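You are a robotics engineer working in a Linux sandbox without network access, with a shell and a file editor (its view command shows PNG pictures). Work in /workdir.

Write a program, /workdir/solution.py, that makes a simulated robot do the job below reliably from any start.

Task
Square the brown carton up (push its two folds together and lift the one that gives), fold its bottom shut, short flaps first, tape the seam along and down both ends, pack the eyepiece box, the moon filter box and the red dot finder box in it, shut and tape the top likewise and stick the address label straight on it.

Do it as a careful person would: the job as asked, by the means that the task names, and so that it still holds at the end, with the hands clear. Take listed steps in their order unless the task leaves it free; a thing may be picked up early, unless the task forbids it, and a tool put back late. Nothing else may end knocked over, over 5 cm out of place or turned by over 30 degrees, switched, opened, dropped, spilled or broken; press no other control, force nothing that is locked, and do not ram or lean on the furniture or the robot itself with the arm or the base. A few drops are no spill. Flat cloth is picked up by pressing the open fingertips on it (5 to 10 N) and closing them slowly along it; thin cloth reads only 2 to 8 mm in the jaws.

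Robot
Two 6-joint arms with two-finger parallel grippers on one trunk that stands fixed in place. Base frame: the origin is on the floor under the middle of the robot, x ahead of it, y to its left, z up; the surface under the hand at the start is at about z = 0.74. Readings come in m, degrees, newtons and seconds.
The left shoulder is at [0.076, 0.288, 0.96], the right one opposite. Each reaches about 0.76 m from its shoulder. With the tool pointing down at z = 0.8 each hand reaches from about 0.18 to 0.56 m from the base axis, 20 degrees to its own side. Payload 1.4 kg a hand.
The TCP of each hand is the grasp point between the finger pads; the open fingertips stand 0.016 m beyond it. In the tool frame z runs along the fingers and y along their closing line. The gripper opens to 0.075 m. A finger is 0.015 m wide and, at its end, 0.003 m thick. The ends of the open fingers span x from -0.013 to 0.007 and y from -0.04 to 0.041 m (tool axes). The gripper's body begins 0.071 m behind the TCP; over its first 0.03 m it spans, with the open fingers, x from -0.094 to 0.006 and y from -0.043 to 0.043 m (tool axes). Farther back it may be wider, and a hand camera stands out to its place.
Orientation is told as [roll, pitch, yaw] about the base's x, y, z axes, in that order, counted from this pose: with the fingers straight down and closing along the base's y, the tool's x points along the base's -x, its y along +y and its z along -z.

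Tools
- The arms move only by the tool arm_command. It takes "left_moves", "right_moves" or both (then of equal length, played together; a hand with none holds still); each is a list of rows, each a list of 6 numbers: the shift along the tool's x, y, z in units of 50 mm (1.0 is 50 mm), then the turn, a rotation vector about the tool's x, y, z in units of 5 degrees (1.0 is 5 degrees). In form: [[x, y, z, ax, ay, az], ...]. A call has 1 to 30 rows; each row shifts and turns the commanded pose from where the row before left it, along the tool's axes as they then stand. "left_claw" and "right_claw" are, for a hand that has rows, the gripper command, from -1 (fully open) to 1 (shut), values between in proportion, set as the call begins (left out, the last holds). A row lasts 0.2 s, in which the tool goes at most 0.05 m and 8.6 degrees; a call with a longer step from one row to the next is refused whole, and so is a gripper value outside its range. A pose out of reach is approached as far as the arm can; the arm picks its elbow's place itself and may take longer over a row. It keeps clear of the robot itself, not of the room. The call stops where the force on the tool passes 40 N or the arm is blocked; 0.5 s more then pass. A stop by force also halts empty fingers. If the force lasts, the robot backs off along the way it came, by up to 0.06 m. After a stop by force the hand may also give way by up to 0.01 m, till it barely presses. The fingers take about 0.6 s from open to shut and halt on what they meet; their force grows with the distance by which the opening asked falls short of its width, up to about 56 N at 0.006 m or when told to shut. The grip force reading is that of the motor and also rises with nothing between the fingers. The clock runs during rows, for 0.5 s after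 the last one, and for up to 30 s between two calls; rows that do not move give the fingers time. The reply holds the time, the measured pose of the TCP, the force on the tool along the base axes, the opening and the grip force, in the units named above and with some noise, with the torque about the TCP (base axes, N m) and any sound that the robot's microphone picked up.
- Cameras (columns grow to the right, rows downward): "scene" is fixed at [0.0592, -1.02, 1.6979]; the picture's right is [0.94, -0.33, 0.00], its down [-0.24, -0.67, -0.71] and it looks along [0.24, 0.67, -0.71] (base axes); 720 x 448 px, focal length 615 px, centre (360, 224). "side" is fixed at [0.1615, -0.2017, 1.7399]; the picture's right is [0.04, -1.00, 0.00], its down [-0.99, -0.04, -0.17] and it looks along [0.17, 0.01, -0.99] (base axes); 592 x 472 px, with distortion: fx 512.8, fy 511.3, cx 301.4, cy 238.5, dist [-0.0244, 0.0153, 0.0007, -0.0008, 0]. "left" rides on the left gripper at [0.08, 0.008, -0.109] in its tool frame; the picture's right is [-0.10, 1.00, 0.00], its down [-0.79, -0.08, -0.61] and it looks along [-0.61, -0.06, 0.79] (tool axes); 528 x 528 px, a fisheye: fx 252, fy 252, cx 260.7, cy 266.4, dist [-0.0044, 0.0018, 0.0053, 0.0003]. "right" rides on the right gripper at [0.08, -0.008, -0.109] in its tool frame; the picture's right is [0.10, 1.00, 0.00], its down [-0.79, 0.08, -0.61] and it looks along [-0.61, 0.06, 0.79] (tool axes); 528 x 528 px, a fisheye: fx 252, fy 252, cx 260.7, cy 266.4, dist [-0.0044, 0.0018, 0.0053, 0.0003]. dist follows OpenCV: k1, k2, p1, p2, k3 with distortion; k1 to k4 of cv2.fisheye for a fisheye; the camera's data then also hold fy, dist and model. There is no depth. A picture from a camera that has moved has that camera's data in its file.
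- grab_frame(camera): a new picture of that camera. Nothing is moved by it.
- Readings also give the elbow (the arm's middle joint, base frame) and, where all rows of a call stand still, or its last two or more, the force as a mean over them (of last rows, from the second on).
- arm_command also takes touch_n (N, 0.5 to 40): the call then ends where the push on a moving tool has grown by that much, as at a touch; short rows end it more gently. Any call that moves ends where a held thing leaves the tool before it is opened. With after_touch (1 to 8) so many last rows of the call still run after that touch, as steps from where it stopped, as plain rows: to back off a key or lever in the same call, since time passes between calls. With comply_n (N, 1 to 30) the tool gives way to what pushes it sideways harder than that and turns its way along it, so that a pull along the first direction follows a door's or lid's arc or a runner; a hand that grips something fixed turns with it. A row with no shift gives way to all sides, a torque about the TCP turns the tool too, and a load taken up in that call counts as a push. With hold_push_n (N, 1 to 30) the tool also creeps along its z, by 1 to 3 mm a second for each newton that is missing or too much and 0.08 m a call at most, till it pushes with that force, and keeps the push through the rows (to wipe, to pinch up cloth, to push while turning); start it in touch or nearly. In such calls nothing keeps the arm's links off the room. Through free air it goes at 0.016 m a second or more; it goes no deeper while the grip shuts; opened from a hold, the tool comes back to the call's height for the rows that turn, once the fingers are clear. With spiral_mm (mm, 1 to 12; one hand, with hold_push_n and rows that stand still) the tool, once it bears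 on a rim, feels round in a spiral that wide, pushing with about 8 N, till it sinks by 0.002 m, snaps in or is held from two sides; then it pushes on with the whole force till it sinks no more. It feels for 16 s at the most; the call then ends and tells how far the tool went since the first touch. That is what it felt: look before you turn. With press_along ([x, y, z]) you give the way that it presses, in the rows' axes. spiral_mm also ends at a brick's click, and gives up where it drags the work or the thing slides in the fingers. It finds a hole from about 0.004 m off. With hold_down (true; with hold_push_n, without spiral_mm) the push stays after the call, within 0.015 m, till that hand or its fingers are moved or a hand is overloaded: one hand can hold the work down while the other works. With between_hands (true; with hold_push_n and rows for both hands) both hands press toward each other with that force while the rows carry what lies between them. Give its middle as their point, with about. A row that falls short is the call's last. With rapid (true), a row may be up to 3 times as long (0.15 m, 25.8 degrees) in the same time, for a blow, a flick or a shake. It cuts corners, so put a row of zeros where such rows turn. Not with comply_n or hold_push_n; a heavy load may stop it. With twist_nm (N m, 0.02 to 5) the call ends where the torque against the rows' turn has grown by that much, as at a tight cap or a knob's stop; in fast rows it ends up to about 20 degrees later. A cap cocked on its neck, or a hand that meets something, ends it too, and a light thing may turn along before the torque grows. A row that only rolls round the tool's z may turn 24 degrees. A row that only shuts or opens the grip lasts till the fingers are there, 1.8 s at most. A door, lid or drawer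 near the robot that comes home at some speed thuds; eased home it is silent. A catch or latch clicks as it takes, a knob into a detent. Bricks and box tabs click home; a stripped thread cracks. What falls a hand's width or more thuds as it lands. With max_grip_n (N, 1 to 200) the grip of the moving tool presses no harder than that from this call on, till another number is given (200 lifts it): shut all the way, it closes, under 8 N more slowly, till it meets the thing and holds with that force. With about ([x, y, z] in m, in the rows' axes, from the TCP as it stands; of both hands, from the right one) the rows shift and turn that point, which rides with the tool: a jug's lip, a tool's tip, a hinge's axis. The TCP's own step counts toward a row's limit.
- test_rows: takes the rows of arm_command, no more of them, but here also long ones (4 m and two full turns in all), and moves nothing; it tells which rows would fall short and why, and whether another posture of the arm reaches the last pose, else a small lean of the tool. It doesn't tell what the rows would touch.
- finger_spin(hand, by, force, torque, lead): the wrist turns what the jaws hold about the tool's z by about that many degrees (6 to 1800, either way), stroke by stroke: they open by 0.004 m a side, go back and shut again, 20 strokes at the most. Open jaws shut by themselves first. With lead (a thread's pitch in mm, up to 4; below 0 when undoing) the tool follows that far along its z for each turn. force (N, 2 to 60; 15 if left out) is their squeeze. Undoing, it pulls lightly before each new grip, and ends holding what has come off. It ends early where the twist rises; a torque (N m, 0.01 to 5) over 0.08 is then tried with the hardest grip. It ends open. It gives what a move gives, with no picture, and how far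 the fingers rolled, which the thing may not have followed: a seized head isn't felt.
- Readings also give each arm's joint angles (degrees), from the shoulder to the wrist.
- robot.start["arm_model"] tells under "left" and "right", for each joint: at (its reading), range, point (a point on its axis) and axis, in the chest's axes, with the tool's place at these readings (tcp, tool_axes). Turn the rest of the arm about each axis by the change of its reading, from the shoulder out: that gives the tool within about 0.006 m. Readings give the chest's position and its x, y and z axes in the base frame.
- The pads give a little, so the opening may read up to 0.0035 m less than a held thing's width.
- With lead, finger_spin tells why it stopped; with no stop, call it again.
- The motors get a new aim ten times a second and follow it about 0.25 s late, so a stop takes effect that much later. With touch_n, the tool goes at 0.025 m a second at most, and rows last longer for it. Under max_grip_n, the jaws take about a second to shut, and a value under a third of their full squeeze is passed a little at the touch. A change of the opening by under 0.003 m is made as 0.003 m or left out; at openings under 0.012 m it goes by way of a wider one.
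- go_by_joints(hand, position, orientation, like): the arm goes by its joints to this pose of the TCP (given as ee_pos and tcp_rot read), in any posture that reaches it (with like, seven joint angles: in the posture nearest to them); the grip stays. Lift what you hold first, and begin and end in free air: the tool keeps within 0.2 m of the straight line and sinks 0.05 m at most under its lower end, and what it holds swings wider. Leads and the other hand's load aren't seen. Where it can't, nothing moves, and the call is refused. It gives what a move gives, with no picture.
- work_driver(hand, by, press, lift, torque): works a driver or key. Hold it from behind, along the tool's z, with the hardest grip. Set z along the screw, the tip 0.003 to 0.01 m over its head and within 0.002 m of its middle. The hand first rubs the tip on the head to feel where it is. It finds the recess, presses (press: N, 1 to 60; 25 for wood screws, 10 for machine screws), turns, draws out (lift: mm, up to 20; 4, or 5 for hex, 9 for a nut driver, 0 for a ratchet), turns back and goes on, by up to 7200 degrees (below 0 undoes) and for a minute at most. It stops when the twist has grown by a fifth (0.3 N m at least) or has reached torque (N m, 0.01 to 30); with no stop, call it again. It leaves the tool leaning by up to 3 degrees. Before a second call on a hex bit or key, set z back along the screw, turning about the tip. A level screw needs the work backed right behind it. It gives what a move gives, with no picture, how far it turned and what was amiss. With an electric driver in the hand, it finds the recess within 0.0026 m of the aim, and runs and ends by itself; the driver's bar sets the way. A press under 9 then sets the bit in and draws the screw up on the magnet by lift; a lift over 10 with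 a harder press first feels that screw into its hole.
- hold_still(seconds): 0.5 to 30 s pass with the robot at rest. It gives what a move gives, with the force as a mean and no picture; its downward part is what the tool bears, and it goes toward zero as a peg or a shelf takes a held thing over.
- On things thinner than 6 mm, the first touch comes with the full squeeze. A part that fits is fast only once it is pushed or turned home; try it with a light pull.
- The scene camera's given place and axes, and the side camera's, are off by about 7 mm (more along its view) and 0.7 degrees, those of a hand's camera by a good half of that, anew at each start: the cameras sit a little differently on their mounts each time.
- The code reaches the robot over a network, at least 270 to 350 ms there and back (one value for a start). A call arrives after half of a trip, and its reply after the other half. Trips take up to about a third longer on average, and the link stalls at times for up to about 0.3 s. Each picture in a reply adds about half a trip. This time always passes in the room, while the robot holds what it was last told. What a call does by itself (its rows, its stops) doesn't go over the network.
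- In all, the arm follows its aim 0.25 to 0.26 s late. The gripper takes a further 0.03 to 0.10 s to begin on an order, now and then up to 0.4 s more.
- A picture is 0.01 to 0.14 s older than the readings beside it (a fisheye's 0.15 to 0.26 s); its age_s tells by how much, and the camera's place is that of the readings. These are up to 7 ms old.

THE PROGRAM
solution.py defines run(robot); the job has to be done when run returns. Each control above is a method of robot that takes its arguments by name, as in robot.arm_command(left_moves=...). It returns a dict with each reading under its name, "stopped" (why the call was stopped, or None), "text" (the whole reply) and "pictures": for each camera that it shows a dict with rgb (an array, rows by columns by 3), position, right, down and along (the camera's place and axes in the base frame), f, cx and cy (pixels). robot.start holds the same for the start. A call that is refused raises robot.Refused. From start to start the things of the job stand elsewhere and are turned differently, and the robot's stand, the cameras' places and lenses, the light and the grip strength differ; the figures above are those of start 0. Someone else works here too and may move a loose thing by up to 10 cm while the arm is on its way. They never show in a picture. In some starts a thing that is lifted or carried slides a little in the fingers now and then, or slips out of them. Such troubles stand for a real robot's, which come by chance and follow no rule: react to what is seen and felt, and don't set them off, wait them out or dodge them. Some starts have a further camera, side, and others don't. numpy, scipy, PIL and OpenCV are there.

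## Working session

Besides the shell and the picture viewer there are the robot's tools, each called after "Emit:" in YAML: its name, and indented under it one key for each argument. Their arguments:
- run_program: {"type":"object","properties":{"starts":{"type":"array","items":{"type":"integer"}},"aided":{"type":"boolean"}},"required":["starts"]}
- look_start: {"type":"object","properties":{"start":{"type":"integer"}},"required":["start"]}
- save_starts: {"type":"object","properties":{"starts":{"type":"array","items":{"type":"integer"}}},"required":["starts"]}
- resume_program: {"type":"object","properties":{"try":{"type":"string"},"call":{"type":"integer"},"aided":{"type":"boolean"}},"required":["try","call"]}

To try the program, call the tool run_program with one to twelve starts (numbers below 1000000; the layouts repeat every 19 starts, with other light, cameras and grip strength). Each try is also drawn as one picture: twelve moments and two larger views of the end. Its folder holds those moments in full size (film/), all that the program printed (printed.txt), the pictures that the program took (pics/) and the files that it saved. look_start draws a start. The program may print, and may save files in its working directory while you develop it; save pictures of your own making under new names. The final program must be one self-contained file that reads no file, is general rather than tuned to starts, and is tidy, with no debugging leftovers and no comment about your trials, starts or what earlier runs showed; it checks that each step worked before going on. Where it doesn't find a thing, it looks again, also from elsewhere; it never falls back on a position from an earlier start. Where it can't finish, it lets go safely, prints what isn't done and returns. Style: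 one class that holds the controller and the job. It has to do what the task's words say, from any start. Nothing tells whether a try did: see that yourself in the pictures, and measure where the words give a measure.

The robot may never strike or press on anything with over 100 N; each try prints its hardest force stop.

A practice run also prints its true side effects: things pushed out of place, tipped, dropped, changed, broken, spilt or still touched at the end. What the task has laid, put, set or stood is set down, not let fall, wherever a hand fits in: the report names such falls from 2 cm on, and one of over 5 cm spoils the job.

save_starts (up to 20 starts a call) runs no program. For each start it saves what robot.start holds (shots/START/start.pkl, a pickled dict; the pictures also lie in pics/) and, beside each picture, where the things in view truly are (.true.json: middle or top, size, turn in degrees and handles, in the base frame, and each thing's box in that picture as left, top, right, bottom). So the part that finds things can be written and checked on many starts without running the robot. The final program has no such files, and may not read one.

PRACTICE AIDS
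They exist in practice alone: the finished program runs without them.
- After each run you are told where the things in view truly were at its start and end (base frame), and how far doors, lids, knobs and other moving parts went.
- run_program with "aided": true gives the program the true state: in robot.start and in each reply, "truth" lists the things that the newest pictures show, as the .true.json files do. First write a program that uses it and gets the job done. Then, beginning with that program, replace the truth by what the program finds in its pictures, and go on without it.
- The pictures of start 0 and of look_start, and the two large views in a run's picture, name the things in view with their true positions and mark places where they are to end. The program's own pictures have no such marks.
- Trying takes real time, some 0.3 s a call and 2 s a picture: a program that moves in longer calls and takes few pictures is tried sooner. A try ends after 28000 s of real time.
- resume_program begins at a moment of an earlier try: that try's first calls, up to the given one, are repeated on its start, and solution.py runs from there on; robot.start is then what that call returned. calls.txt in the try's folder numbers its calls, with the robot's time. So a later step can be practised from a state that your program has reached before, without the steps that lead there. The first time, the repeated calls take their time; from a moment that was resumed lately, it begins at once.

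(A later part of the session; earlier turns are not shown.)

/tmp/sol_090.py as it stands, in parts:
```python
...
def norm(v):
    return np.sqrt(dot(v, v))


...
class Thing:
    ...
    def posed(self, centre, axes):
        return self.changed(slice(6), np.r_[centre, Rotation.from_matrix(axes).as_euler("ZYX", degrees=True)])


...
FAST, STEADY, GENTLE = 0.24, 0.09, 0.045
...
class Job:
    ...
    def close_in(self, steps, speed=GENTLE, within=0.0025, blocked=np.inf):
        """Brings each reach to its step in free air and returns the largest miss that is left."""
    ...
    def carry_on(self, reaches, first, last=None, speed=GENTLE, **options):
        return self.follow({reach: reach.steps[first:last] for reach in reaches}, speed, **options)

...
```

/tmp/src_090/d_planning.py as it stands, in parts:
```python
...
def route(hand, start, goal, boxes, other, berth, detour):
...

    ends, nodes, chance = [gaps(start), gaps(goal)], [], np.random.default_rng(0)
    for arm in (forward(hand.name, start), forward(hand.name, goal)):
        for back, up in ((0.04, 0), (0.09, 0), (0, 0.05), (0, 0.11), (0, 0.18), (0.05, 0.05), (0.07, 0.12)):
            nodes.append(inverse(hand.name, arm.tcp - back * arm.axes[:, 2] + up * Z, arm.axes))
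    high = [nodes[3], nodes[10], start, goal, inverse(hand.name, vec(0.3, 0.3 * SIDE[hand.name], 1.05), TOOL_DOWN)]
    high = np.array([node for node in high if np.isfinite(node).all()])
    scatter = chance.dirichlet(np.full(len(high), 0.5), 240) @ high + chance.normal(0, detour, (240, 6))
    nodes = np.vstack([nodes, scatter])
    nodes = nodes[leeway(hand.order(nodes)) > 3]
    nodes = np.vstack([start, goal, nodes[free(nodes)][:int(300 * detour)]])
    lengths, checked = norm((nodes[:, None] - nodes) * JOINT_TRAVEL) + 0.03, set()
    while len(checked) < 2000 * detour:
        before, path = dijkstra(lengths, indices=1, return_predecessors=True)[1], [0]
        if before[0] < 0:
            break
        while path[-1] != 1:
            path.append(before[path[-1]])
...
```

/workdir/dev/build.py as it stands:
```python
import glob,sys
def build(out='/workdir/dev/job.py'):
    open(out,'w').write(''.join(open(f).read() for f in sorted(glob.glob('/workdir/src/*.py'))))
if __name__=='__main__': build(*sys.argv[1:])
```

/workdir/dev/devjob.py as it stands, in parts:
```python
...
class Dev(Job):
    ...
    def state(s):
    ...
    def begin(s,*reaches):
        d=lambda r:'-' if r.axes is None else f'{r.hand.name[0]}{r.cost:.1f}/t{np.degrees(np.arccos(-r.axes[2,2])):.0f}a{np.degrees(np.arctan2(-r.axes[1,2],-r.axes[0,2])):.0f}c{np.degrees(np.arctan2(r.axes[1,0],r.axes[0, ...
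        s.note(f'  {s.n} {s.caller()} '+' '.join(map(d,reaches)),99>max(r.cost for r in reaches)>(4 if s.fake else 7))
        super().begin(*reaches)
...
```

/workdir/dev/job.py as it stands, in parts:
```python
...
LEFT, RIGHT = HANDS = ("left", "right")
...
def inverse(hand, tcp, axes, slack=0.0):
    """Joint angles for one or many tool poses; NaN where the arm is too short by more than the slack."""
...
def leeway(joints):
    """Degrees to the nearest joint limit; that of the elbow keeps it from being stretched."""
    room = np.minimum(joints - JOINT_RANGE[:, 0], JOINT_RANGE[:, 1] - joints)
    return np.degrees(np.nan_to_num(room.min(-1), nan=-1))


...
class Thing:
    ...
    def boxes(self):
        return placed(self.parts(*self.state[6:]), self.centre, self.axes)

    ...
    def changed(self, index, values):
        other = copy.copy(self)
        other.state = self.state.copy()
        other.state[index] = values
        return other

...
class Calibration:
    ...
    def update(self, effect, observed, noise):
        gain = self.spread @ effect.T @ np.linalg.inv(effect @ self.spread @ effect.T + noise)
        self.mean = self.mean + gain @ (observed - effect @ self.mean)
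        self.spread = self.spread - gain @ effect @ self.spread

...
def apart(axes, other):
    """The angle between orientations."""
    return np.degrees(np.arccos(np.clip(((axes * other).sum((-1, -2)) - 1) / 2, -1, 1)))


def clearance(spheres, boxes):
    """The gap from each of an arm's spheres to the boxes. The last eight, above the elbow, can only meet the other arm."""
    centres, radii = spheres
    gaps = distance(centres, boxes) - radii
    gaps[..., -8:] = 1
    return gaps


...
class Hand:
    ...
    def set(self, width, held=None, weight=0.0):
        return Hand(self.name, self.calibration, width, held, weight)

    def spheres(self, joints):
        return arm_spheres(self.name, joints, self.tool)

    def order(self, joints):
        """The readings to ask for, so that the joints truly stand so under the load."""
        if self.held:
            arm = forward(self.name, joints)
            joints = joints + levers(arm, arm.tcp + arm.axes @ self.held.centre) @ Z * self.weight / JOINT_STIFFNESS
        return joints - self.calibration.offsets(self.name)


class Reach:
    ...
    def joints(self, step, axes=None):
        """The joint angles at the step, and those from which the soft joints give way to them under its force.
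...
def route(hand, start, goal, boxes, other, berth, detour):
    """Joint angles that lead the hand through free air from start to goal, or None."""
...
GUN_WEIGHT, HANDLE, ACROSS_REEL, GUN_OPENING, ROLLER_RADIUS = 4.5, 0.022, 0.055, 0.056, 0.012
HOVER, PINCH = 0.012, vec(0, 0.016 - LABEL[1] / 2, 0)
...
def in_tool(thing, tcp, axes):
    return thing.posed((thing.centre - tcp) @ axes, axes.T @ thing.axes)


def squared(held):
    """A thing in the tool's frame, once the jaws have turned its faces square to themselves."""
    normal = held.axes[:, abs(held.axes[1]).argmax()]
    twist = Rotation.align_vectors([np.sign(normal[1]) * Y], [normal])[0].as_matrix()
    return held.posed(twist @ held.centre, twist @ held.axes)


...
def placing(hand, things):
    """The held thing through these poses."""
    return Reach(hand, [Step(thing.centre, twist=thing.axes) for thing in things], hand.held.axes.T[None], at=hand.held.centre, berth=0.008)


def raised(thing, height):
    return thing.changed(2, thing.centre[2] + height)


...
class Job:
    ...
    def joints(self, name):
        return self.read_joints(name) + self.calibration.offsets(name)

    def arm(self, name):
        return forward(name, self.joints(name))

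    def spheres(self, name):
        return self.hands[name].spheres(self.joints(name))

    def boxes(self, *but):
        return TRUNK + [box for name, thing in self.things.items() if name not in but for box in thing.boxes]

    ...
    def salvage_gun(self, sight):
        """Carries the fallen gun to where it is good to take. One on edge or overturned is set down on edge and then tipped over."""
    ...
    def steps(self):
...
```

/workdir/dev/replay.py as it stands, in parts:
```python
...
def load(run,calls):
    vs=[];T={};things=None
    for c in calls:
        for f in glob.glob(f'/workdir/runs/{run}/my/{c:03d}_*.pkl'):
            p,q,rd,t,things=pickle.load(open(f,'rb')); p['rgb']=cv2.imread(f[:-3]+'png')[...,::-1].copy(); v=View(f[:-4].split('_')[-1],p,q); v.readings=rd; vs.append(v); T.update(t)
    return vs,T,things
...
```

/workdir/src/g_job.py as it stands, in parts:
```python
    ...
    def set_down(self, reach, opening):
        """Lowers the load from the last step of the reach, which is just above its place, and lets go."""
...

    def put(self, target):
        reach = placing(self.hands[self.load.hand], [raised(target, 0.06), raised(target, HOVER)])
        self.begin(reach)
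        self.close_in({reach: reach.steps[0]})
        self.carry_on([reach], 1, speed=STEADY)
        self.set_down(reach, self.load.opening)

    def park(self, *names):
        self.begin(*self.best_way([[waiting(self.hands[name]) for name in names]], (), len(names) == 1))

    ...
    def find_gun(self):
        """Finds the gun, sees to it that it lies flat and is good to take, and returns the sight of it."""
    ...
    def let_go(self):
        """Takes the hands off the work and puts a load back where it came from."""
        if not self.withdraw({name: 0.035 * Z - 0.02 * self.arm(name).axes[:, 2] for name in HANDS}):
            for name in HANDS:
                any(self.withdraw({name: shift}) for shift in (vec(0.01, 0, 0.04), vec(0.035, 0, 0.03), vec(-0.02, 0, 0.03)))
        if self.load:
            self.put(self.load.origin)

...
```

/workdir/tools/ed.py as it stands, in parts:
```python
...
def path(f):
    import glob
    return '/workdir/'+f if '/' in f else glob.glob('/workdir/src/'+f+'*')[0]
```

View /workdir/runs/091_start11/film/11_197s.png

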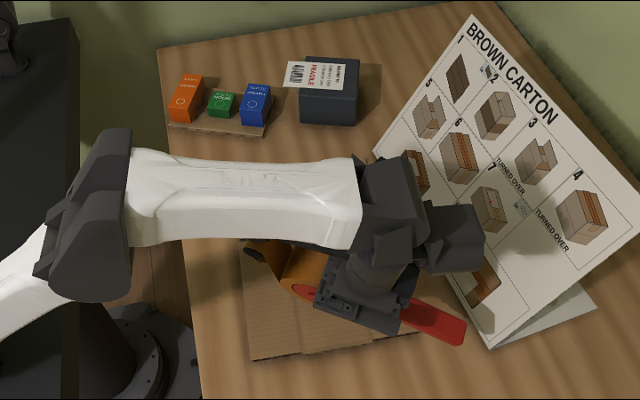

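```bash
cd /workdir && grep -n "def squared" -A12 src/*.py | cut -c1-200; grep -n "def inverse" -A48 src/a_geometry.py | cut -c1-190; grep -n "def awkward_grips" -A22 src/*.py | cut -c1-200; grep -n "^Load\|Load =" src/*.py; sed -n 55,75p src/f_control.py | cut -c1-200; sed -n 57,76p src/d_planning.py | cut -c1-200; grep -n "def grip" -A7 src/g_job.py
```

```text
src/e_strokes.py:241:def squared(held):
src/e_strokes.py-242-    """A thing in the tool's frame, once the jaws have turned its faces square to themselves."""
src/e_strokes.py-243-    normal = held.axes[:, abs(held.axes[1]).argmax()]
src/e_strokes.py-244-    twist = Rotation.align_vectors([np.sign(normal[1]) * Y], [normal])[0].as_matrix()
src/e_strokes.py-245-    return held.posed(twist @ held.centre, twist @ held.axes)
src/e_strokes.py-246-
src/e_strokes.py-247-
src/e_strokes.py-248-def taking(hand, things, grip, near=(), dislike=0):
src/e_strokes.py-249-    """Fingers first to the grip (a place and an orientation in the thing's frame) on the thing in each of these poses."""
src/e_strokes.py-250-    steps = [Step(thing.centre + thing.axes @ (grip[0] - back * grip[1][:, 2]), twist=thing.axes, work=[*thing.boxes, *near])
src/e_strokes.py-251-             for thing in things for back in (0.06, 0)]
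src/e_strokes.py-252-    return Reach(hand, steps, grip[1][None], dislike, berth=0.008)
src/e_strokes.py-253-
135:def inverse(hand, tcp, axes, slack=0.0):
136-    """Joint angles for one or many tool poses; NaN where the arm is too short by more than the slack."""
137-    side = SIDE[hand]
138-    x, z = axes[..., 0], axes[..., 2]
139-    head = tcp - 0.1663 * z - 0.044 * x - vec(0.06, 0.3 * side, 0.96)
140-    out = unit(head * vec(1, 1, 0))
141-    across = cross(Z, out)
142-    pitch = (np.arctan2(dot(z, out), z[..., 2]) + 1) % (2 * np.pi) - 1
143-    reach, rise = dot(head, out) - 0.02 - 0.074 * np.sin(pitch), head[..., 2] - 0.074 * np.cos(pitch)
144-    span = np.hypot(reach, rise)
145-    span = np.where(span < LONGEST + slack, np.minimum(span, LONGEST), span)
146-    with np.errstate(invalid="ignore"):
147-        bend = np.arccos((span ** 2 - UPPER_ARM ** 2 - FOREARM ** 2) / (2 * UPPER_ARM * FOREARM))
148-    lift = np.arctan2(reach, rise) - np.arctan2(FOREARM * np.sin(bend), UPPER_ARM + FOREARM * np.cos(bend))
149-    unrolled = cross(across, out * np.sin(pitch)[..., None] + Z * np.cos(pitch)[..., None])
150-    return np.stack([-side * np.arctan2(out[..., 1], out[..., 0]), lift, bend + FOREARM_KINK,
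151-                     pitch - lift - bend - FOREARM_KINK, np.arccos(np.clip(-side * dot(z, across), -1, 1)),
152-                     -side * np.arctan2(dot(x, cross(z, unrolled)), dot(x, unrolled))], -1)
153-
154-
155-def leeway(joints):
156-    """Degrees to the nearest joint limit; that of the elbow keeps it from being stretched."""
157-    room = np.minimum(joints - JOINT_RANGE[:, 0], JOINT_RANGE[:, 1] - joints)
158-    return np.degrees(np.nan_to_num(room.min(-1), nan=-1))
159-
160-
161-def levers(arm, point):
162-    """How fast a point on the hand moves with each joint."""
163-    return cross(arm.spindles, point[..., None, :] - arm.pivots)
164-
165-
166-def fingertip(axes, way, width=0.0):
167-    """The fingertips' foremost point along a way, from the TCP."""
168-    corners = [(x, y * (width / 2 + 0.003), TIP) for x in (-0.013, 0.007) for y in (-1, 1)]
169-    corners = vec(*corners) @ np.swapaxes(axes, -1, -2)
170-    weight = np.exp(corners @ unit(way) / 0.0007)[..., None]
171-    return (weight * corners).sum(-2) / weight.sum(-2)
172-
173-
174-@lru_cache(64)
175-def hand_spheres(hand, width):
176-    """Spheres (x, y, z, radius; tool frame) that fill the fingers, the gripper's body and the camera."""
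177-    spheres = []
178-    for depth, count in ((0.08, 2), (0.18, 3), (0.3, 3), (0.45, 4), (0.62, 4), (0.8, 5), (1.0, 5)):
179-        radius = 0.0015 + 0.0115 * depth
180-        for x, side in itertools.product(np.linspace(0.007 - radius, -0.007 - 0.080 * depth ** 1.25, count), (-1, 1)):
181-            spheres.append((x, side * (width / 2 + radius), 0.0145 - 0.0725 * depth, min(radius, 0.013 + 0.05 * x)))
182-    spheres += [(x, y, -0.074, 0.014) for x in np.linspace(-0.008, -0.081, 4) for y in np.linspace(-0.034, 0.034, 4)]
183-    spheres += [(-0.044, 0, z, 0.03) for z in (-0.1, -0.135, -0.17)]
src/e_strokes.py:274:def awkward_grips(gun):
src/e_strokes.py-275-    """Grips on a fallen gun, each after what it costs and with the pose in which the jaws are square to it.
src/e_strokes.py-276-
src/e_strokes.py-277-    On edge it is taken across its reel or trailed by its roller, else by its handle. Jaws that come askew roll it as they shut."""
src/e_strokes.py-278-    for lean, flip, roll in itertools.product(range(-60, 61, 15), (0, 1), (0, -14, 14, -28, 28)):
src/e_strokes.py-279-        grips = [(0, *gun_grip(along, lean, flip)) for along in (-0.085, -0.05)]
src/e_strokes.py-280-        if stands(gun):
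src/e_strokes.py-281-            grips = [(cost, place, turn(X, 90) @ grips[0][2]) for cost, place in ((0, REEL - 0.022 * Y), (9, ROLLER)) if abs(roll) < 20]
src/e_strokes.py-282-        elif gun.state[5] < ON_EDGE[2]:
src/e_strokes.py-283-            grips = [(0, vec(along, -0.018, 0), turn(X, 180) @ grips[0][2]) for along in (-0.085, -0.065) if abs(roll) < 20]
src/e_strokes.py-284-        for cost, place, axes in grips:
src/e_strokes.py-285-            pivot, twist = gun.centre + gun.axes @ place, turn(gun.axes[:, 0], roll)
src/e_strokes.py-286-            yield cost + (lean / 25) ** 2 + (roll / 9) ** 2, gun.posed(pivot + twist @ (gun.centre - pivot), twist @ gun.axes), (place, axes)
src/e_strokes.py-287-
src/e_strokes.py-288-
src/e_strokes.py-289-def roller_step(carton, along, up, tilt, push=0.0, press=0.0):
src/e_strokes.py-290-    """The gun's roller along the seam from the middle and above the top; the gun leans forward by the tilt."""
src/e_strokes.py-291-    seam, level = heading(carton.yaw), turn(Z, carton.yaw)
src/e_strokes.py-292-    return Step(carton.centre + along * seam + (TOP + up) * Z, None, push * seam - press * Z,
src/e_strokes.py-293-                level @ turn(Y, tilt) @ np.column_stack([-Z, -X, Y]))
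src/e_strokes.py-294-
src/e_strokes.py-295-
src/e_strokes.py-296-def taping(hands, carton):
src/f_control.py:14:Load = namedtuple("Load", "name hand origin opening")

    def boxes(self, *but):
        return TRUNK + [box for name, thing in self.things.items() if name not in but for box in thing.boxes]

    def move(self, paths, speed=FAST, rest=0, **options):
        """Leads the tools straight from one set of joint angles to the next. Returns whether nothing stopped them."""
        if not all(np.isfinite(path).all() for path in paths.values()):
            raise Unfinished("a place is out of reach")
        poses, aims = {}, {}
        for name, path in paths.items():
            aims[name] = [self.aim[name]]
            for order in self.hands[name].order(np.array(path)):
                change = order - aims[name][-1] + self.play[name]
                self.play[name] = np.clip(self.play[name] + 2 * change, -JOINT_FRICTION, JOINT_FRICTION)
                aims[name].append(order + self.play[name])
            poses[name] = forward(name, np.array(aims[name]))
        spin = min(42, 15 + 150 * speed)
        times = np.max([np.maximum(norm(np.diff(arm.tcp, axis=0)) / speed, apart(arm.axes[1:], arm.axes[:-1]) / spin)
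                        for arm in poses.values()], 0)
        times = np.r_[0, np.cumsum(times + 1e-6)]
        ticks = np.r_[np.linspace(0, times[-1], int(times[-1] / 0.2) + 2), [times[-1]] * rest]
    """A hand with its opening and what it holds: a thing, given in the tool's frame, of some weight."""

    def __init__(self, name, calibration, width=0.0, held=None, weight=0.0):
        self.name, self.calibration, self.width, self.held, self.weight = name, calibration, width, held, weight
        self.tool = hand_spheres(name, width)
        if held:
            self.tool = np.vstack([self.tool, np.insert(held.points, 3, 0.002, 1)])

    def set(self, width, held=None, weight=0.0):
        return Hand(self.name, self.calibration, width, held, weight)

    def spheres(self, joints):
        return arm_spheres(self.name, joints, self.tool)

    def order(self, joints):
        """The readings to ask for, so that the joints truly stand so under the load."""
        if self.held:
            arm = forward(self.name, joints)
            joints = joints + levers(arm, arm.tcp + arm.axes @ self.held.centre) @ Z * self.weight / JOINT_STIFFNESS
        return joints - self.calibration.offsets(self.name)
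314:    def grip(self, hand, force=200):
315-        """Opens or shuts a hand where it stands and returns the opening that it reaches."""
316-        self.hands[hand.name] = hand
317-        claw = 1 if hand.held else 1 - 2 * hand.width / OPEN
318-        self.call("arm_command", **{f"{hand.name}_moves": [[0] * 6] * 4, f"{hand.name}_claw": claw}, max_grip_n=force)
319-        return self.reading[f"{hand.name}_grip_width"]
320-
321-    def fold(self, flaps, least, seconds):
```

```bash
cd /workdir && cat > /tmp/diag.py <<'E'
import sys,pickle; sys.path.insert(0,'/workdir/dev')
from devjob import *
R='/workdir/runs/091_start11/'
j=Job.__new__(Job); j.__dict__.update(pickle.load(open(R+'state66.pkl','rb')))
L={}
with open(R+'log.pkl','rb') as f:
    while True:
        try: e=pickle.load(f); L[e[0]]=e
        except EOFError: break
gun=j.things['gun']
j.reading=L[75][3]; arm=j.arm(RIGHT)
print('joints at 75',np.degrees(j.joints(RIGHT)) if abs(j.joints(RIGHT)).max()<7 else j.joints(RIGHT), 'leeway',leeway(j.joints(RIGHT)))
held=squared(in_tool(gun,arm.tcp,arm.axes))
hand=j.hands[RIGHT].set(ACROSS_REEL,held,GUN_WEIGHT)
j.reading=L[77][3]; j.aim=L[77][2]
print('joints at 77',j.joints(RIGHT),'aim',j.aim[RIGHT],'leeway',leeway(j.joints(RIGHT)))
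for h in (0.06,0.03,HOVER):
    r=placing(hand,[raised(gun,h)]); print(h,r.joints(r.steps[0])[0], apart(r.steps[0].twist@r.axes,arm.axes))
a=j.arm(RIGHT)
for dz in (0,.01,.02,.035): print(dz,inverse(RIGHT,a.tcp+dz*Z,a.axes),inverse(RIGHT,a.tcp+dz*Z,a.axes,.02))
E
time python /tmp/diag.py
```

```text
joints at 75 [-6.571 61.341 52.103 67.378 74.57  28.427] leeway 20.62191784859275
joints at 77 [-0.148  1.064  0.685  1.408  1.304  0.458] aim [-0.142  1.029  0.657  1.418  1.27   0.403] leeway 7.310426873714372
0.06 [-0.045  1.177  0.463  1.615  1.5    0.49 ] 13.614643282125652
0.03 [-0.045  1.232  0.463  1.559  1.5    0.49 ] 13.614643282125652
0.012 [-0.045  1.266  0.463  1.525  1.5    0.49 ] 13.614643282125652
0 [-0.148  1.064  0.685  1.408  1.304  0.458] [-0.148  1.064  0.685  1.408  1.304  0.458]
0.01 [-0.148  1.072  0.63   1.455  1.304  0.458] [-0.148  1.072  0.63   1.455  1.304  0.458]
0.02 [-0.148  1.087  0.561  1.509  1.304  0.458] [-0.148  1.087  0.561  1.509  1.304  0.458]
0.035 [-0.148  1.139  0.399  1.62   1.304  0.458] [-0.148  1.107  0.463  1.587  1.304  0.458]
real	0m0.545s
user	0m0.613s
sys	0m0.083s
```

```bash
cd /workdir && cat >> /tmp/diag.py <<'E'
print('----')
class S:
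    def odd(_,p,b): return np.zeros((0,3))
class Stop(Exception): pass
got={}
rd,am=j.reading,j.aim
j.reading=L[66][3]
j.take=lambda *a,**k:None
def put(t): got['t']=t; raise Stop
j.put=put
try: j.salvage_gun(S())
except Stop: pass
t=got['t']; print('landing',t.state)
j.reading=rd; del j.things['gun']; j.hands[RIGHT]=hand
r=placing(hand,[raised(t,0.06),raised(t,HOVER)]); goal=r.joints(r.steps[0])[0]; start=j.joints(RIGHT)
print('goal',goal,leeway(goal),leeway(hand.order(goal)),'start',leeway(hand.order(start)))
for nm,th in j.things.items():
    print(nm, th.centre, 'start',clearance(hand.spheres(start),th.boxes).min().round(3),'goal',clearance(hand.spheres(goal),th.boxes).min().round(3),
      'line',np.round([clearance(hand.spheres(q),th.boxes).min() for q in np.linspace(start,goal,9)],3))
for care in ((0.025,0.2),(0.008,0.22),(0.008,0.4),(0.008,0.1),(0.002,0.15),(0.002,0.4),(0.008,0.7)):
    t0=time.time(); p=route(hand,start,goal,j.boxes(),j.spheres(LEFT),*care); print(care,None if p is None else len(p),round(time.time()-t0,1))
E
time python /tmp/diag.py | sed -n '/----/,$p'
```

```text
----
landing [  0.364  -0.496   0.789  68.    -21.3   -90.539]
goal [-0.656  0.434  1.748  0.982  1.457  1.3  ] 31.707633645837586 32.166374215292535 start 7.635670925133906
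table [0.308 0.451 0.74 ] start 0.057 goal 0.058 line [0.057 0.06  0.06  0.061 0.061 0.061 0.061 0.06  0.058]
wall [0.308 0.451 0.74 ] start 0.08 goal 0.08 line [0.08 0.08 0.08 0.08 0.08 0.08 0.08 0.08 0.08]
eyepiece box [0.492 0.175 0.771] start 0.08 goal 0.08 line [0.08 0.08 0.08 0.08 0.08 0.08 0.08 0.08 0.08]
moon filter box [0.428 0.205 0.761] start 0.08 goal 0.08 line [0.08 0.08 0.08 0.08 0.08 0.08 0.08 0.08 0.08]
red dot finder box [0.365 0.234 0.769] start 0.08 goal 0.08 line [0.08 0.08 0.08 0.08 0.08 0.08 0.08 0.08 0.08]
board [0.423 0.206 0.744] start 0.08 goal 0.08 line [0.08 0.08 0.08 0.08 0.08 0.08 0.08 0.08 0.08]
feeder [0.614 0.178 0.815] start 0.08 goal 0.08 line [0.08 0.08 0.08 0.08 0.08 0.08 0.08 0.08 0.08]
sign [ 0.705 -0.189  0.74 ] start 0.06 goal 0.08 line [0.06 0.08 0.08 0.08 0.08 0.08 0.08 0.08 0.08]
carton [ 0.44  -0.165  0.866] start -0.003 goal 0.08 line [-0.003  0.007  0.023  0.035  0.041  0.049  0.06   0.074  0.08 ]
(0.025, 0.2) 3 0.0
(0.008, 0.22) 3 0.0
(0.008, 0.4) 3 0.0
(0.008, 0.1) None 0.1
(0.002, 0.15) None 0.1
(0.002, 0.4) 3 0.0
(0.008, 0.7) 3 0.0
real	0m2.256s
user	0m2.326s
sys	0m0.098s
```

```bash
cd /workdir && cat >> /tmp/diag.py <<'E'
print('=====')
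rng=np.random.default_rng(1); cares=((0.025,0.2),(0.008,0.22),(0.008,0.4),(0.008,0.7),(0.002,0.55),(0.0,0.7))
j.reading=L[75][3]; arm=j.arm(RIGHT); j.reading=rd; res=[]; tt=np.zeros(len(cares))
for k in range(40):
    g=gun.changed(slice(4),gun.state[:4]+np.r_[rng.normal(0,.004,2)+(-.003,-.001),0,rng.normal(0,1.5)])
    h=j.hands[RIGHT].set(ACROSS_REEL,squared(in_tool(g,arm.tcp,arm.axes)),GUN_WEIGHT)
    tg=t.changed([0,1,3],t.state[[0,1,3]]+(rng.choice([0,.03,.06]),rng.choice([0,.03]),rng.choice([-20,0,20])))
    r=placing(h,[raised(tg,0.06)]); goal=r.joints(r.steps[0])[0]; row=[]
    for i,c in enumerate(cares):
        t0=time.time(); row.append(route(h,start,goal,j.boxes(),j.spheres(LEFT),*c) is not None); tt[i]=max(tt[i],time.time()-t0)
    res.append(row)
res=np.array(res); print(res.mean(0),tt.round(1)); old=res[:,:3].any(1); print('old',old.mean(),[ (old|res[:,i]).mean() for i in range(3,6)])
E
time python /tmp/diag.py | sed -n '/=====/,$p'; cat dev/resume.txt; sed -n 18,19p dev/devjob.py | cut -c200-400; grep -n "load\b\|load\." src/*.py | cut -c1-170
```

```text
=====
[0.375 0.4   0.45  0.475 0.5   0.7  ] [0.2 0.2 0.4 0.3 0.3 0.2]
old 0.45 [np.float64(0.475), np.float64(0.5), np.float64(0.7)]


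src/d_planning.py:72:        """The readings to ask for, so that the joints truly stand so under the load."""
src/f_control.py:29:        self.sounds, self.astray, self.load, self.gun_home, self.misses = "", set(), None, None, []
src/f_control.py:96:        """Ends the step if the load has slipped out of the fingers, and notes that it lies somewhere below them."""
src/f_control.py:97:        if self.load and self.reading[f"{self.load.hand}_grip_width"] < self.hands[self.load.hand].width - 0.008:
src/f_control.py:98:            (name, hand, origin, opening), self.load = self.load, None
src/g_job.py:373:        self.load = Load(name, hand, self.things.pop(name), reach.hand.width)
src/g_job.py:377:        """Lowers the load from the last step of the reach, which is just above its place, and lets go."""
src/g_job.py:382:        self.things[self.load.name], self.load = holding.held.posed(last.point - HOVER * Z, last.twist).changed([4, 5], 0), None
src/g_job.py:390:        reach = placing(self.hands[self.load.hand], [raised(target, 0.06), raised(target, HOVER)])
src/g_job.py:394:        self.set_down(reach, self.load.opening)
src/g_job.py:564:        self.gun_home = self.gun_home or self.load.origin
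src/g_job.py:734:        self.put(self.load.origin)
src/g_job.py:768:        self.load = Load("label", LEFT, self.held(LEFT), 0.02)
src/g_job.py:796:            self.load = None
src/g_job.py:805:        layer.hand, self.load = self.hands[LEFT], None
src/g_job.py:822:        """Takes the hands off the work and puts a load back where it came from."""
src/g_job.py:826:        if self.load:
src/g_job.py:827:            self.put(self.load.origin)
src/g_job.py:847:                if self.load:
real	0m32.644s
user	0m32.467s
sys	0m0.082s
cat: dev/resume.txt: No such file or directory
```

```bash
cd /workdir && python - <<'E'
import sys; sys.path.insert(0,'tools')
from ed import *
import inspect; print(inspect.getsource(sub))
E
python - <<'E'
import re
p='/workdir/src/d_planning.py'; s=open(p).read()
a='''    nodes = np.vstack([nodes, scatter])
'''
b='''    beside_ends = [end + chance.normal(0, 0.08, (40, 6)) for end in (start, goal) if berth < 0.005]
    nodes = np.vstack([nodes, *beside_ends, scatter])
'''
assert s.count(a)==1; open(p,'w').write(s.replace(a,b))
E
python dev/build.py && sed -i 's/cares=.*$/cares=((0.025,0.2),(0.008,0.22),(0.008,0.4),(0.004,0.5),(0.002,0.5),(0.0,0.5))/' /tmp/diag.py && time python /tmp/diag.py | sed -n '/=====/,$p'; sed -n 758,812p src/g_job.py | cut -c1-170
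```

```text
def sub(f,a,b,n=1):
    p=path(f); s=open(p).read(); assert s.count(a)>=1 and (n!=1 or s.count(a)==1),(a,s.count(a)); open(p,'w').write(s.replace(a,b))

=====
[0.375 0.4   0.45  0.475 0.475 0.75 ] [0.2 0.2 0.4 0.8 0.9 0.9]
old 0.45 [np.float64(0.475), np.float64(0.475), np.float64(0.75)]
        return on_feeder > in_fingers

    def peel_label(self, grip):
        feeder = self.things["feeder"]
        peeler, = self.best_way([[peeling(self.hands[LEFT], feeder, grip)]], ["feeder"], beside=True)
        self.begin(peeler)
        self.aim_at("feeder", peeler)
        self.settle({peeler: peeler.steps[1]})
        label = Thing(solid, ZERO, shape=LABEL, colour="white")
        self.grip(peeler.hand.set(0, in_tool(label, PINCH - TIP * grip[:, 2], grip)))
        self.load = Load("label", LEFT, self.held(LEFT), 0.02)
        self.carry_on([peeler], 2)

    def held(self, hand):
        """The thing in the hand, where it is now."""
        arm, held = self.arm(hand), self.hands[hand].held
        return held.posed(arm.tcp + arm.axes @ held.centre, arm.axes @ held.axes)

    def press(self, label, places):
        """Presses on the label at these places along it, and stays on the last."""
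        presser, = self.best_way([[pressing(self.hands[RIGHT], label, places, 8)]], beside=True)
        self.begin(presser)
        self.carry_on([presser], 1, -1)

    def hover_label(self, goal, grip):
        layer, = self.best_way([[labelling(self.hands[LEFT], goal, grip)]], ())
        layer.hand = self.hands[LEFT]
        self.begin(layer)
        return layer

    def stick_label(self):
        self.park(RIGHT)
        self.find("feeder", LEFT)
        grip, aside = self.label_way()
        self.peel_label(grip)
        self.hover_label(self.label_place(aside), grip)
        if self.label_stayed(self.track(self.carton, sides={RIGHT: SIDES[RIGHT]})):
            self.grip(self.hands[LEFT].set(0.02))
            self.load = None
            raise Unfinished("the label stayed on its feeder")
        goal = self.label_place(aside)
        layer = self.hover_label(goal, grip)
        self.close_in({layer: layer.steps[0]})
        layer.axes = turn(Z, wrapped(goal.yaw - self.held(LEFT).yaw, 180)) @ layer.axes
        self.carry_on([layer], 1, 4)
        self.press(goal, (0.045, 0.026, 0.007))
        self.grip(layer.hand.set(0.014))
        layer.hand, self.load = self.hands[LEFT], None
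        self.carry_on([layer], 4, 5)
        self.carry_on([layer], 5, speed=STEADY)
        self.withdraw({RIGHT: 0.02 * Z})
        self.park(LEFT)
        self.press(goal, (-0.012, -0.03, -0.047))
        self.withdraw({RIGHT: 0.04 * Z})

real	0m55.188s
user	0m54.813s
sys	0m0.090s
```

```bash
cd /workdir && cp /tmp/src_090/d_planning.py src/d_planning.py && python - <<'E'
p='/workdir/src/g_job.py'; s=open(p).read()
a='''    def put(self, target):
        reach = placing(self.hands[self.load.hand], [raised(target, 0.06), raised(target, HOVER)])
        self.begin(reach)
        self.close_in({reach: reach.steps[0]})
        self.carry_on([reach], 1, speed=STEADY)
        self.set_down(reach, self.load.opening)
'''
b='''    def put(self, target, from_afar=True):
        reach = placing(self.hands[self.load.hand], [raised(target, 0.06), raised(target, HOVER)])
        if from_afar:
            self.begin(reach)
        self.close_in({reach: reach.steps[0]})
        self.carry_on([reach], 1, speed=STEADY)
        self.set_down(reach, self.load.opening)

    def put_back(self):
        """Puts the load where it came from. If no way is found but it still hangs over that place, lowers it as it hangs."""
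        origin = self.load.origin
        try:
            self.put(origin)
        except Unfinished:
            if not self.load or norm(((held := self.held(self.load.hand)).centre - origin.centre)[:2]) > 0.06:
                raise
            self.put(held.posed(origin.centre, held.axes), from_afar=False)
'''
assert s.count(a)==1; s=s.replace(a,b)
a='''        if self.load:
            self.put(self.load.origin)
'''
assert s.count(a)==1; s=s.replace(a,'''        if self.load:
            self.put_back()
''')
open(p,'w').write(s)
E
python dev/build.py && python dev/build.py /tmp/sol_093.py && diff /tmp/sol_090.py /tmp/sol_093.py
echo "091_start11 66" > dev/resume.txt
cat > solution.py <<'E'
import sys; sys.path.insert(0,'/workdir/dev')
from devjob import *
def run(robot):
    j=Dev(robot); j.robot=robot
    try: j.find_gun(); print('gun ready',j.n)
    except Unfinished as t:
        print('first',j.n,t)
        try: j.let_go()
        except Unfinished as t: print('let go failed',j.n,t)
    print('load',j.load and j.load.name, j.T['red tape gun'])
    j.park(*HANDS); print('end',j.n)
E
grep -n "s.resumed:" -A1 dev/devjob.py | tail -1 | cut -c170-420
```

```text
2120c2120
<     def put(self, target):
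---
>     def put(self, target, from_afar=True):
2122c2122,2123
<         self.begin(reach)
---
>         if from_afar:
>             self.begin(reach)
2126a2128,2137
>     def put_back(self):
>         """Puts the load where it came from. If no way is found but it still hangs over that place, lowers it as it hangs."""
>         origin = self.load.origin
>         try:
>             self.put(origin)
>         except Unfinished:
>             if not self.load or norm(((held := self.held(self.load.hand)).centre - origin.centre)[:2]) > 0.06:
>                 raise
>             self.put(held.posed(origin.centre, held.axes), from_afar=False)
> 
2558c2569
<             self.put(self.load.origin)
---
>             self.put_back()
ad(open(f'/workdir/runs/{tr}/state{n}.pkl','rb'))); s.robot=robot; s.last={}
```

Emit:
resume_program:
  try: "091_start11"
  call: 66
  aided: true

```text
start 11: the program ran to its end; ended at 208 s after 28 calls; force stops 0; side effects: none; picture: runs/092_start11/film.png
truly, at the start (base frame, m): eyepiece box middle [0.49, 0.174, 0.771], turned 156.0 degrees; brown carton inside top [0.487, -0.081, 0.818], turned -95.0 degrees; moon filter box middle [0.426, 0.203, 0.761], turned 156.0 degrees; red dot finder box middle [0.362, 0.232, 0.769], turned 156.0 degrees; address label middle [0.611, 0.18, 0.815], turned -111.0 degrees; goods board middle [0.426, 0.203, 0.744], turned 156.0 degrees; brown carton front bottom flap middle [0.443, -0.077, 0.742], turned to 0.0 degrees (shut 90.0, open 0.0); brown carton left bottom flap middle [0.449, -0.047, 0.748], turned to 0.0 degrees (shut 90.0, open 0.0); brown carton back bottom flap middle [0.431, -0.227, 0.751], turned to 0.0 degrees (shut 90.0, open 0.0); brown carton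 right bottom flap middle [0.432, -0.257, 0.744], turned to -0.0 degrees (shut 90.0, open 0.0); brown carton left wall middle [0.534, -0.054, 0.748], turned to 2.0 degrees (shut 90.0, open 0.0); brown carton back wall middle [0.519, -0.234, 0.751], turned to 178.0 degrees (shut 90.0, open 0.0); brown carton right wall middle [0.517, -0.264, 0.744], turned to 2.0 degrees (shut 90.0, open 0.0); label feeder middle [0.635, 0.171, 0.777], turned -111.0 degrees
truly, at the end (base frame, m): eyepiece box middle [0.49, 0.174, 0.771], turned 156.0 degrees; brown carton inside top [0.487, -0.083, 0.822], turned -95.0 degrees; moon filter box middle [0.426, 0.203, 0.761], turned 156.0 degrees; red dot finder box middle [0.362, 0.232, 0.769], turned 156.0 degrees; address label middle [0.611, 0.18, 0.815], turned -111.0 degrees; goods board middle [0.426, 0.203, 0.744], turned 156.0 degrees; red tape gun middle [0.554, -0.296, 0.797], turned 148.0 degrees; brown carton right bottom flap middle [0.432, -0.257, 0.742], turned to 0.0 degrees (shut 90.0, open 0.0); brown carton back bottom flap middle [0.431, -0.227, 0.749], turned to 0.0 degrees (shut 90.0, open 0.0); brown carton right wall middle [0.517, -0.264, 0.742], turned to 2.0 degrees (shut 90.0, open 0.0); brown carton back wall middle [0.519, -0.234, 0.749], turned to 178.0 degrees (shut 90.0, open 0.0); label feeder middle [0.635, 0.171, 0.777], turned -111.0 degrees; brown carton right top flap middle [0.602, -0.27, 0.742], turned to 0.1 degrees (shut 90.0, open 0.0); brown carton back top flap middle [0.608, -0.241, 0.749], turned to 0.0 degrees (shut 90.0, open 0.0); brown carton left bottom flap middle [0.449, -0.048, 0.753], turned to 0.1 degrees (shut 90.0, open 0.0); brown carton front bottom flap middle [0.443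, -0.077, 0.745], turned to 0.1 degrees (shut 90.0, open 0.0)
truly, parts that move: brown carton front bottom flap turns from 90 (shut) to 0 (open) degrees: 0 at the start, 0 to 0.1 on the way, 0.1 at the end; brown carton left bottom flap turns from 90 (shut) to 0 (open) degrees: 0 at the start, 0 to 0.1 on the way, 0.1 at the end; brown carton back bottom flap turns from 90 (shut) to 0 (open) degrees: 0 at the start, 0 to 0 on the way, 0 at the end; brown carton right bottom flap turns from 90 (shut) to 0 (open) degrees: -0 at the start, -0 to -0 on the way, 0 at the end; brown carton left wall turns from 90 (shut) to 0 (open) degrees: 2 at the start, 2 to 2 on the way, 2 at the end; brown carton back wall turns from 90 (shut) to 0 (open) degrees: 178 at the start, 178 to 178 on the way, 178 at the end; brown carton right wall turns from 90 (shut) to 0 (open) degrees: 2 at the start, 2 to 2 on the way, 2 at the end; brown carton right top flap turns from 90 (shut) to 0 (open) degrees: -0 at the start, -0 to 0.1 on the way, 0.1 at the end
UNFIN salvage 69 550,-297,790 147,-22,-91
first 78 no free way was found for the hands
   at 78
load None {'name': 'red tape gun', 'centre': [0.554, -0.296, 0.797], 'size': [0.307, 0.125, 0.058], 'yaw': 148.0, 'tilt': 92, 'foot_top_z': [0.677, 0.917], 'handles': [[0.632, -0.346, 0.775]]}
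end 94
```

```bash
cd /workdir && rm -f dev/resume.txt && python dev/build.py solution.py && cmp solution.py /tmp/sol_093.py && python -m py_compile solution.py && rm -rf /tmp/src_093 && cp -r src /tmp/src_093 && (python -m pyflakes solution.py 2>/dev/null; true) && wc -l solution.py && df -h /workdir | tail -1
```

```text
2613 solution.py
/dev/vda        252G   21G   61G  26% /
```

Emit:
run_program:
  starts: [245,246,247,248,249,250,251,252,253,254,255,256]

```text
start 245: the program ran to its end; ended at 1240 s after 635 calls; force stops 0; side effects: none; picture: runs/093_start245/film.png
truly, at the start (base frame, m): brown carton middle [0.39, -0.17, 0.742], turned -90.0 degrees; eyepiece box middle [0.393, 0.14, 0.771], turned -153.0 degrees; brown carton inside top [0.345, -0.17, 0.818], turned -90.0 degrees; moon filter box middle [0.331, 0.108, 0.761], turned -153.0 degrees; red dot finder box middle [0.269, 0.076, 0.769], turned -153.0 degrees; address label middle [0.514, 0.11, 0.815], turned -90.0 degrees; goods board middle [0.331, 0.108, 0.744], turned -153.0 degrees; brown carton left bottom flap middle [0.305, -0.14, 0.748], turned to 0.0 degrees (shut 90.0, open 0.0); brown carton front bottom flap middle [0.301, -0.17, 0.742], turned to 0.0 degrees (shut 90.0, open 0.0); brown carton left wall middle [0.39, -0.14, 0.748], turned to 2.0 degrees (shut 90.0, open 0.0); brown carton back bottom flap middle [0.301, -0.32, 0.751], turned to 0.0 degrees (shut 90.0, open 0.0); label feeder middle [0.54, 0.11, 0.777], turned -90.0 degrees; brown carton back wall middle [0.39, -0.32, 0.751], turned to 178.0 degrees (shut 90.0, open 0.0); brown carton left top flap middle [0.475, -0.14, 0.748], turned to 0.0 degrees (shut 90.0, open 0.0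); brown carton right bottom flap middle [0.305, -0.35, 0.744], turned to -0.0 degrees (shut 90.0, open 0.0); brown carton front top flap middle [0.479, -0.17, 0.742], turned to 0.0 degrees (shut 90.0, open 0.0)
truly, at the end (base frame, m): brown carton middle [0.452, -0.112, 0.792], turned -50.0 degrees; eyepiece box middle [0.406, -0.139, 0.765], turned 130.0 degrees; brown carton inside top [0.393, -0.162, 0.748], turned -50.0 degrees; moon filter box middle [0.46, -0.171, 0.76], turned 130.0 degrees; red dot finder box middle [0.404, -0.15, 0.807], turned 130.0 degrees; address label middle [0.368, -0.178, 0.846], turned -141.0 degrees; brown carton back top flap middle [0.362, -0.185, 0.843], turned to 90.2 degrees (shut 90.0, open 0.0); brown carton right top flap middle [0.437, -0.212, 0.839], turned to 89.9 degrees (shut 90.0, open 0.0); red tape gun middle [0.411, -0.491, 0.769], turned 1.0 degrees; brown carton back wall middle [0.333, -0.209, 0.792], turned to 89.1 degrees (shut 90.0, open 0.0); brown carton right wall middle [0.462, -0.242, 0.792], turned to 90.9 degrees (shut 90.0, open 0.0); goods board middle [0.331, 0.108, 0.744], turned -153.0 degrees; brown carton front top flap middle [0.423, -0.137, 0.843], turned to 90.1 degrees (shut 90.0, open 0.0); brown carton left top flap middle [0.347, -0.109, 0.837], turned to 93.5 degrees (shut 90.0, open 0.0); brown carton back bottom flap middle [0.362, -0.185, 0.742], turned to 90.0 degrees (shut 90.0, open 0.0); label feeder middle [0.54, 0.11, 0.777], turned -90.0 degrees
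truly, parts that move: brown carton left bottom flap turns from 90 (shut) to 0 (open) degrees: 0 at the start, 0 to 147.2 on the way, 89.7 at the end; brown carton front bottom flap turns from 90 (shut) to 0 (open) degrees: 0 at the start, -3.1 to 90.3 on the way, 90 at the end; brown carton left wall turns from 90 (shut) to 0 (open) degrees: 2 at the start, 2 to 135 on the way, 90.9 at the end; brown carton back bottom flap turns from 90 (shut) to 0 (open) degrees: 0 at the start, -9.2 to 90.3 on the way, 90 at the end; brown carton back wall turns from 90 (shut) to 0 (open) degrees: 178 at the start, 45 to 178 on the way, 89.1 at the end; brown carton left top flap turns from 90 (shut) to 0 (open) degrees: 0 at the start, 0 to 154.9 on the way, 93.5 at the end; brown carton right bottom flap turns from 90 (shut) to 0 (open) degrees: -0 at the start, -0 to 147.6 on the way, 89.7 at the end; brown carton front top flap turns from 90 (shut) to 0 (open) degrees: 0 at the start, -2.8 to 90.3 on the way, 90.1 at the end
Trying to pack the eyepiece box: the fingers missed the eyepiece box.

start 246: the program ran to its end; ended at 1167 s after 614 calls; force stops 0; side effects: none; picture: runs/093_start246/film.png
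truly, at the start (base frame, m): brown carton middle [0.328, -0.14, 0.742], turned -64.0 degrees; eyepiece box middle [0.272, 0.162, 0.771], turned 39.0 degrees; brown carton inside top [0.289, -0.159, 0.818], turned -64.0 degrees; moon filter box middle [0.326, 0.206, 0.761], turned 39.0 degrees; red dot finder box middle [0.381, 0.25, 0.769], turned 39.0 degrees; address label middle [0.493, 0.209, 0.815], turned -94.0 degrees; brown carton left wall middle [0.315, -0.113, 0.748], turned to 2.0 degrees (shut 90.0, open 0.0); brown carton back wall middle [0.395, -0.274, 0.751], turned to 178.0 degrees (shut 90.0, open 0.0); brown carton front top flap middle [0.408, -0.1, 0.742], turned to 0.0 degrees (shut 90.0, open 0.0); brown carton left top flap middle [0.391, -0.075, 0.748], turned to 0.0 degrees (shut 90.0, open 0.0); brown carton front bottom flap middle [0.249, -0.179, 0.742], turned to 0.0 degrees (shut 90.0, open 0.0); brown carton left bottom flap middle [0.239, -0.15, 0.748], turned to 0.0 degrees (shut 90.0, open 0.0); brown carton back top flap middle [0.475, -0.234, 0.751], turned to 0.0 degrees (shut 90.0, open 0.0); brown carton back bottom flap middle [0.316, -0.313, 0.751], turned to 0.0 degrees (shut 90.0, open 0.0); brown carton right wall middle [0.409, -0.301, 0.744], turned to 2.0 degrees (shut 90.0, open 0.0); brown carton right top flap middle [0.485, -0.263, 0.744], turned to -0.0 degrees (shut 90.0, open 0.0)
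truly, at the end (base frame, m): brown carton middle [0.439, -0.103, 0.792], turned -58.0 degrees; eyepiece box middle [0.393, -0.12, 0.765], turned -59.0 degrees; brown carton inside top [0.374, -0.144, 0.748], turned -58.0 degrees; moon filter box middle [0.436, -0.158, 0.76], turned -57.0 degrees; red dot finder box middle [0.386, -0.128, 0.807], turned -57.0 degrees; address label middle [0.393, -0.119, 0.845], turned -150.0 degrees; goods board middle [0.326, 0.206, 0.744], turned 39.0 degrees; red tape gun middle [0.391, -0.483, 0.769], turned 1.0 degrees; brown carton right top flap middle [0.411, -0.199, 0.839], turned to 90.0 degrees (shut 90.0, open 0.0); brown carton back top flap middle [0.339, -0.16, 0.843], turned to 90.1 degrees (shut 90.0, open 0.0); brown carton right wall middle [0.43, -0.232, 0.792], turned to 92.0 degrees (shut 90.0, open 0.0); label feeder middle [0.519, 0.207, 0.777], turned -94.0 degrees; brown carton back wall middle [0.307, -0.181, 0.792], turned to 88.0 degrees (shut 90.0, open 0.0); brown carton front top flap middle [0.407, -0.123, 0.843], turned to 90.3 degrees (shut 90.0, open 0.0); brown carton left top flap middle [0.335, -0.084, 0.837], turned to 92.9 degrees (shut 90.0, open 0.0); brown carton back bottom flap middle [0.339, -0.16, 0.742], turned to 90.0 degrees (shut 90.0, open 0.0)
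truly, parts that move: brown carton left wall turns from 90 (shut) to 0 (open) degrees: 2 at the start, 2 to 135 on the way, 92 at the end; brown carton back wall turns from 90 (shut) to 0 (open) degrees: 178 at the start, 45 to 178 on the way, 88 at the end; brown carton front top flap turns from 90 (shut) to 0 (open) degrees: 0 at the start, -3.3 to 90.3 on the way, 90.3 at the end; brown carton left top flap turns from 90 (shut) to 0 (open) degrees: 0 at the start, 0 to 153.8 on the way, 92.9 at the end; brown carton front bottom flap turns from 90 (shut) to 0 (open) degrees: 0 at the start, -3.5 to 90.3 on the way, 90 at the end; brown carton left bottom flap turns from 90 (shut) to 0 (open) degrees: 0 at the start, 0 to 148.7 on the way, 89.7 at the end; brown carton back top flap turns from 90 (shut) to 0 (open) degrees: 0 at the start, -0.8 to 90.4 on the way, 90.1 at the end; brown carton back bottom flap turns from 90 (shut) to 0 (open) degrees: 0 at the start, -6.2 to 90.3 on the way, 90 at the end
Trying to fold the short top flaps: no free way was found for the hands.

start 247: the program ran to its end; ended at 1191 s after 627 calls; force stops 0; side effects: moon filter box was let fall 3 cm into its place; picture: runs/093_start247/film.png
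truly, at the start (base frame, m): brown carton middle [0.328, -0.199, 0.742], turned -67.0 degrees; eyepiece box middle [0.395, 0.116, 0.771], turned -128.0 degrees; brown carton inside top [0.287, -0.217, 0.818], turned -67.0 degrees; moon filter box middle [0.352, 0.061, 0.761], turned -128.0 degrees; red dot finder box middle [0.309, 0.006, 0.769], turned -128.0 degrees; address label middle [0.515, 0.108, 0.815], turned -92.0 degrees; goods board middle [0.352, 0.061, 0.744], turned -128.0 degrees; brown carton left wall middle [0.316, -0.172, 0.748], turned to 2.0 degrees (shut 90.0, open 0.0); brown carton left bottom flap middle [0.238, -0.206, 0.748], turned to 0.0 degrees (shut 90.0, open 0.0); brown carton front bottom flap middle [0.246, -0.235, 0.742], turned to 0.0 degrees (shut 90.0, open 0.0); brown carton left top flap middle [0.394, -0.138, 0.748], turned to 0.0 degrees (shut 90.0, open 0.0); brown carton front top flap middle [0.409, -0.164, 0.742], turned to 0.0 degrees (shut 90.0, open 0.0); brown carton back wall middle [0.388, -0.337, 0.751], turned to 178.0 degrees (shut 90.0, open 0.0); brown carton back bottom flap middle [0.306, -0.372, 0.751], turned to 0.0 degrees (shut 90.0, open 0.0); label feeder middle [0.541, 0.107, 0.777], turned -92.0 degrees; brown carton back top flap middle [0.469, -0.302, 0.751], turned to 0.0 degrees (shut 90.0, open 0.0)
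truly, at the end (base frame, m): brown carton middle [0.478, -0.114, 0.792], turned -57.0 degrees; eyepiece box middle [0.433, -0.134, 0.765], turned 124.0 degrees; brown carton inside top [0.413, -0.156, 0.748], turned -57.0 degrees; moon filter box middle [0.477, -0.177, 0.76], turned 123.0 degrees; red dot finder box middle [0.427, -0.148, 0.807], turned 124.0 degrees; address label middle [0.393, -0.17, 0.845], turned -147.0 degrees; brown carton right top flap middle [0.451, -0.216, 0.839], turned to 89.9 degrees (shut 90.0, open 0.0); brown carton back top flap middle [0.383, -0.18, 0.843], turned to 90.2 degrees (shut 90.0, open 0.0); red tape gun middle [0.398, -0.503, 0.769], turned -4.0 degrees; brown carton back wall middle [0.351, -0.201, 0.792], turned to 91.7 degrees (shut 90.0, open 0.0); brown carton right wall middle [0.472, -0.247, 0.792], turned to 88.3 degrees (shut 90.0, open 0.0); goods board middle [0.352, 0.061, 0.744], turned -128.0 degrees; brown carton front top flap middle [0.446, -0.135, 0.843], turned to 90.3 degrees (shut 90.0, open 0.0); label feeder middle [0.541, 0.107, 0.777], turned -92.0 degrees; brown carton left top flap middle [0.378, -0.099, 0.839], turned to 90.0 degrees (shut 90.0, open 0.0); brown carton back bottom flap middle [0.383, -0.18, 0.742], turned to 90.0 degrees (shut 90.0, open 0.0)
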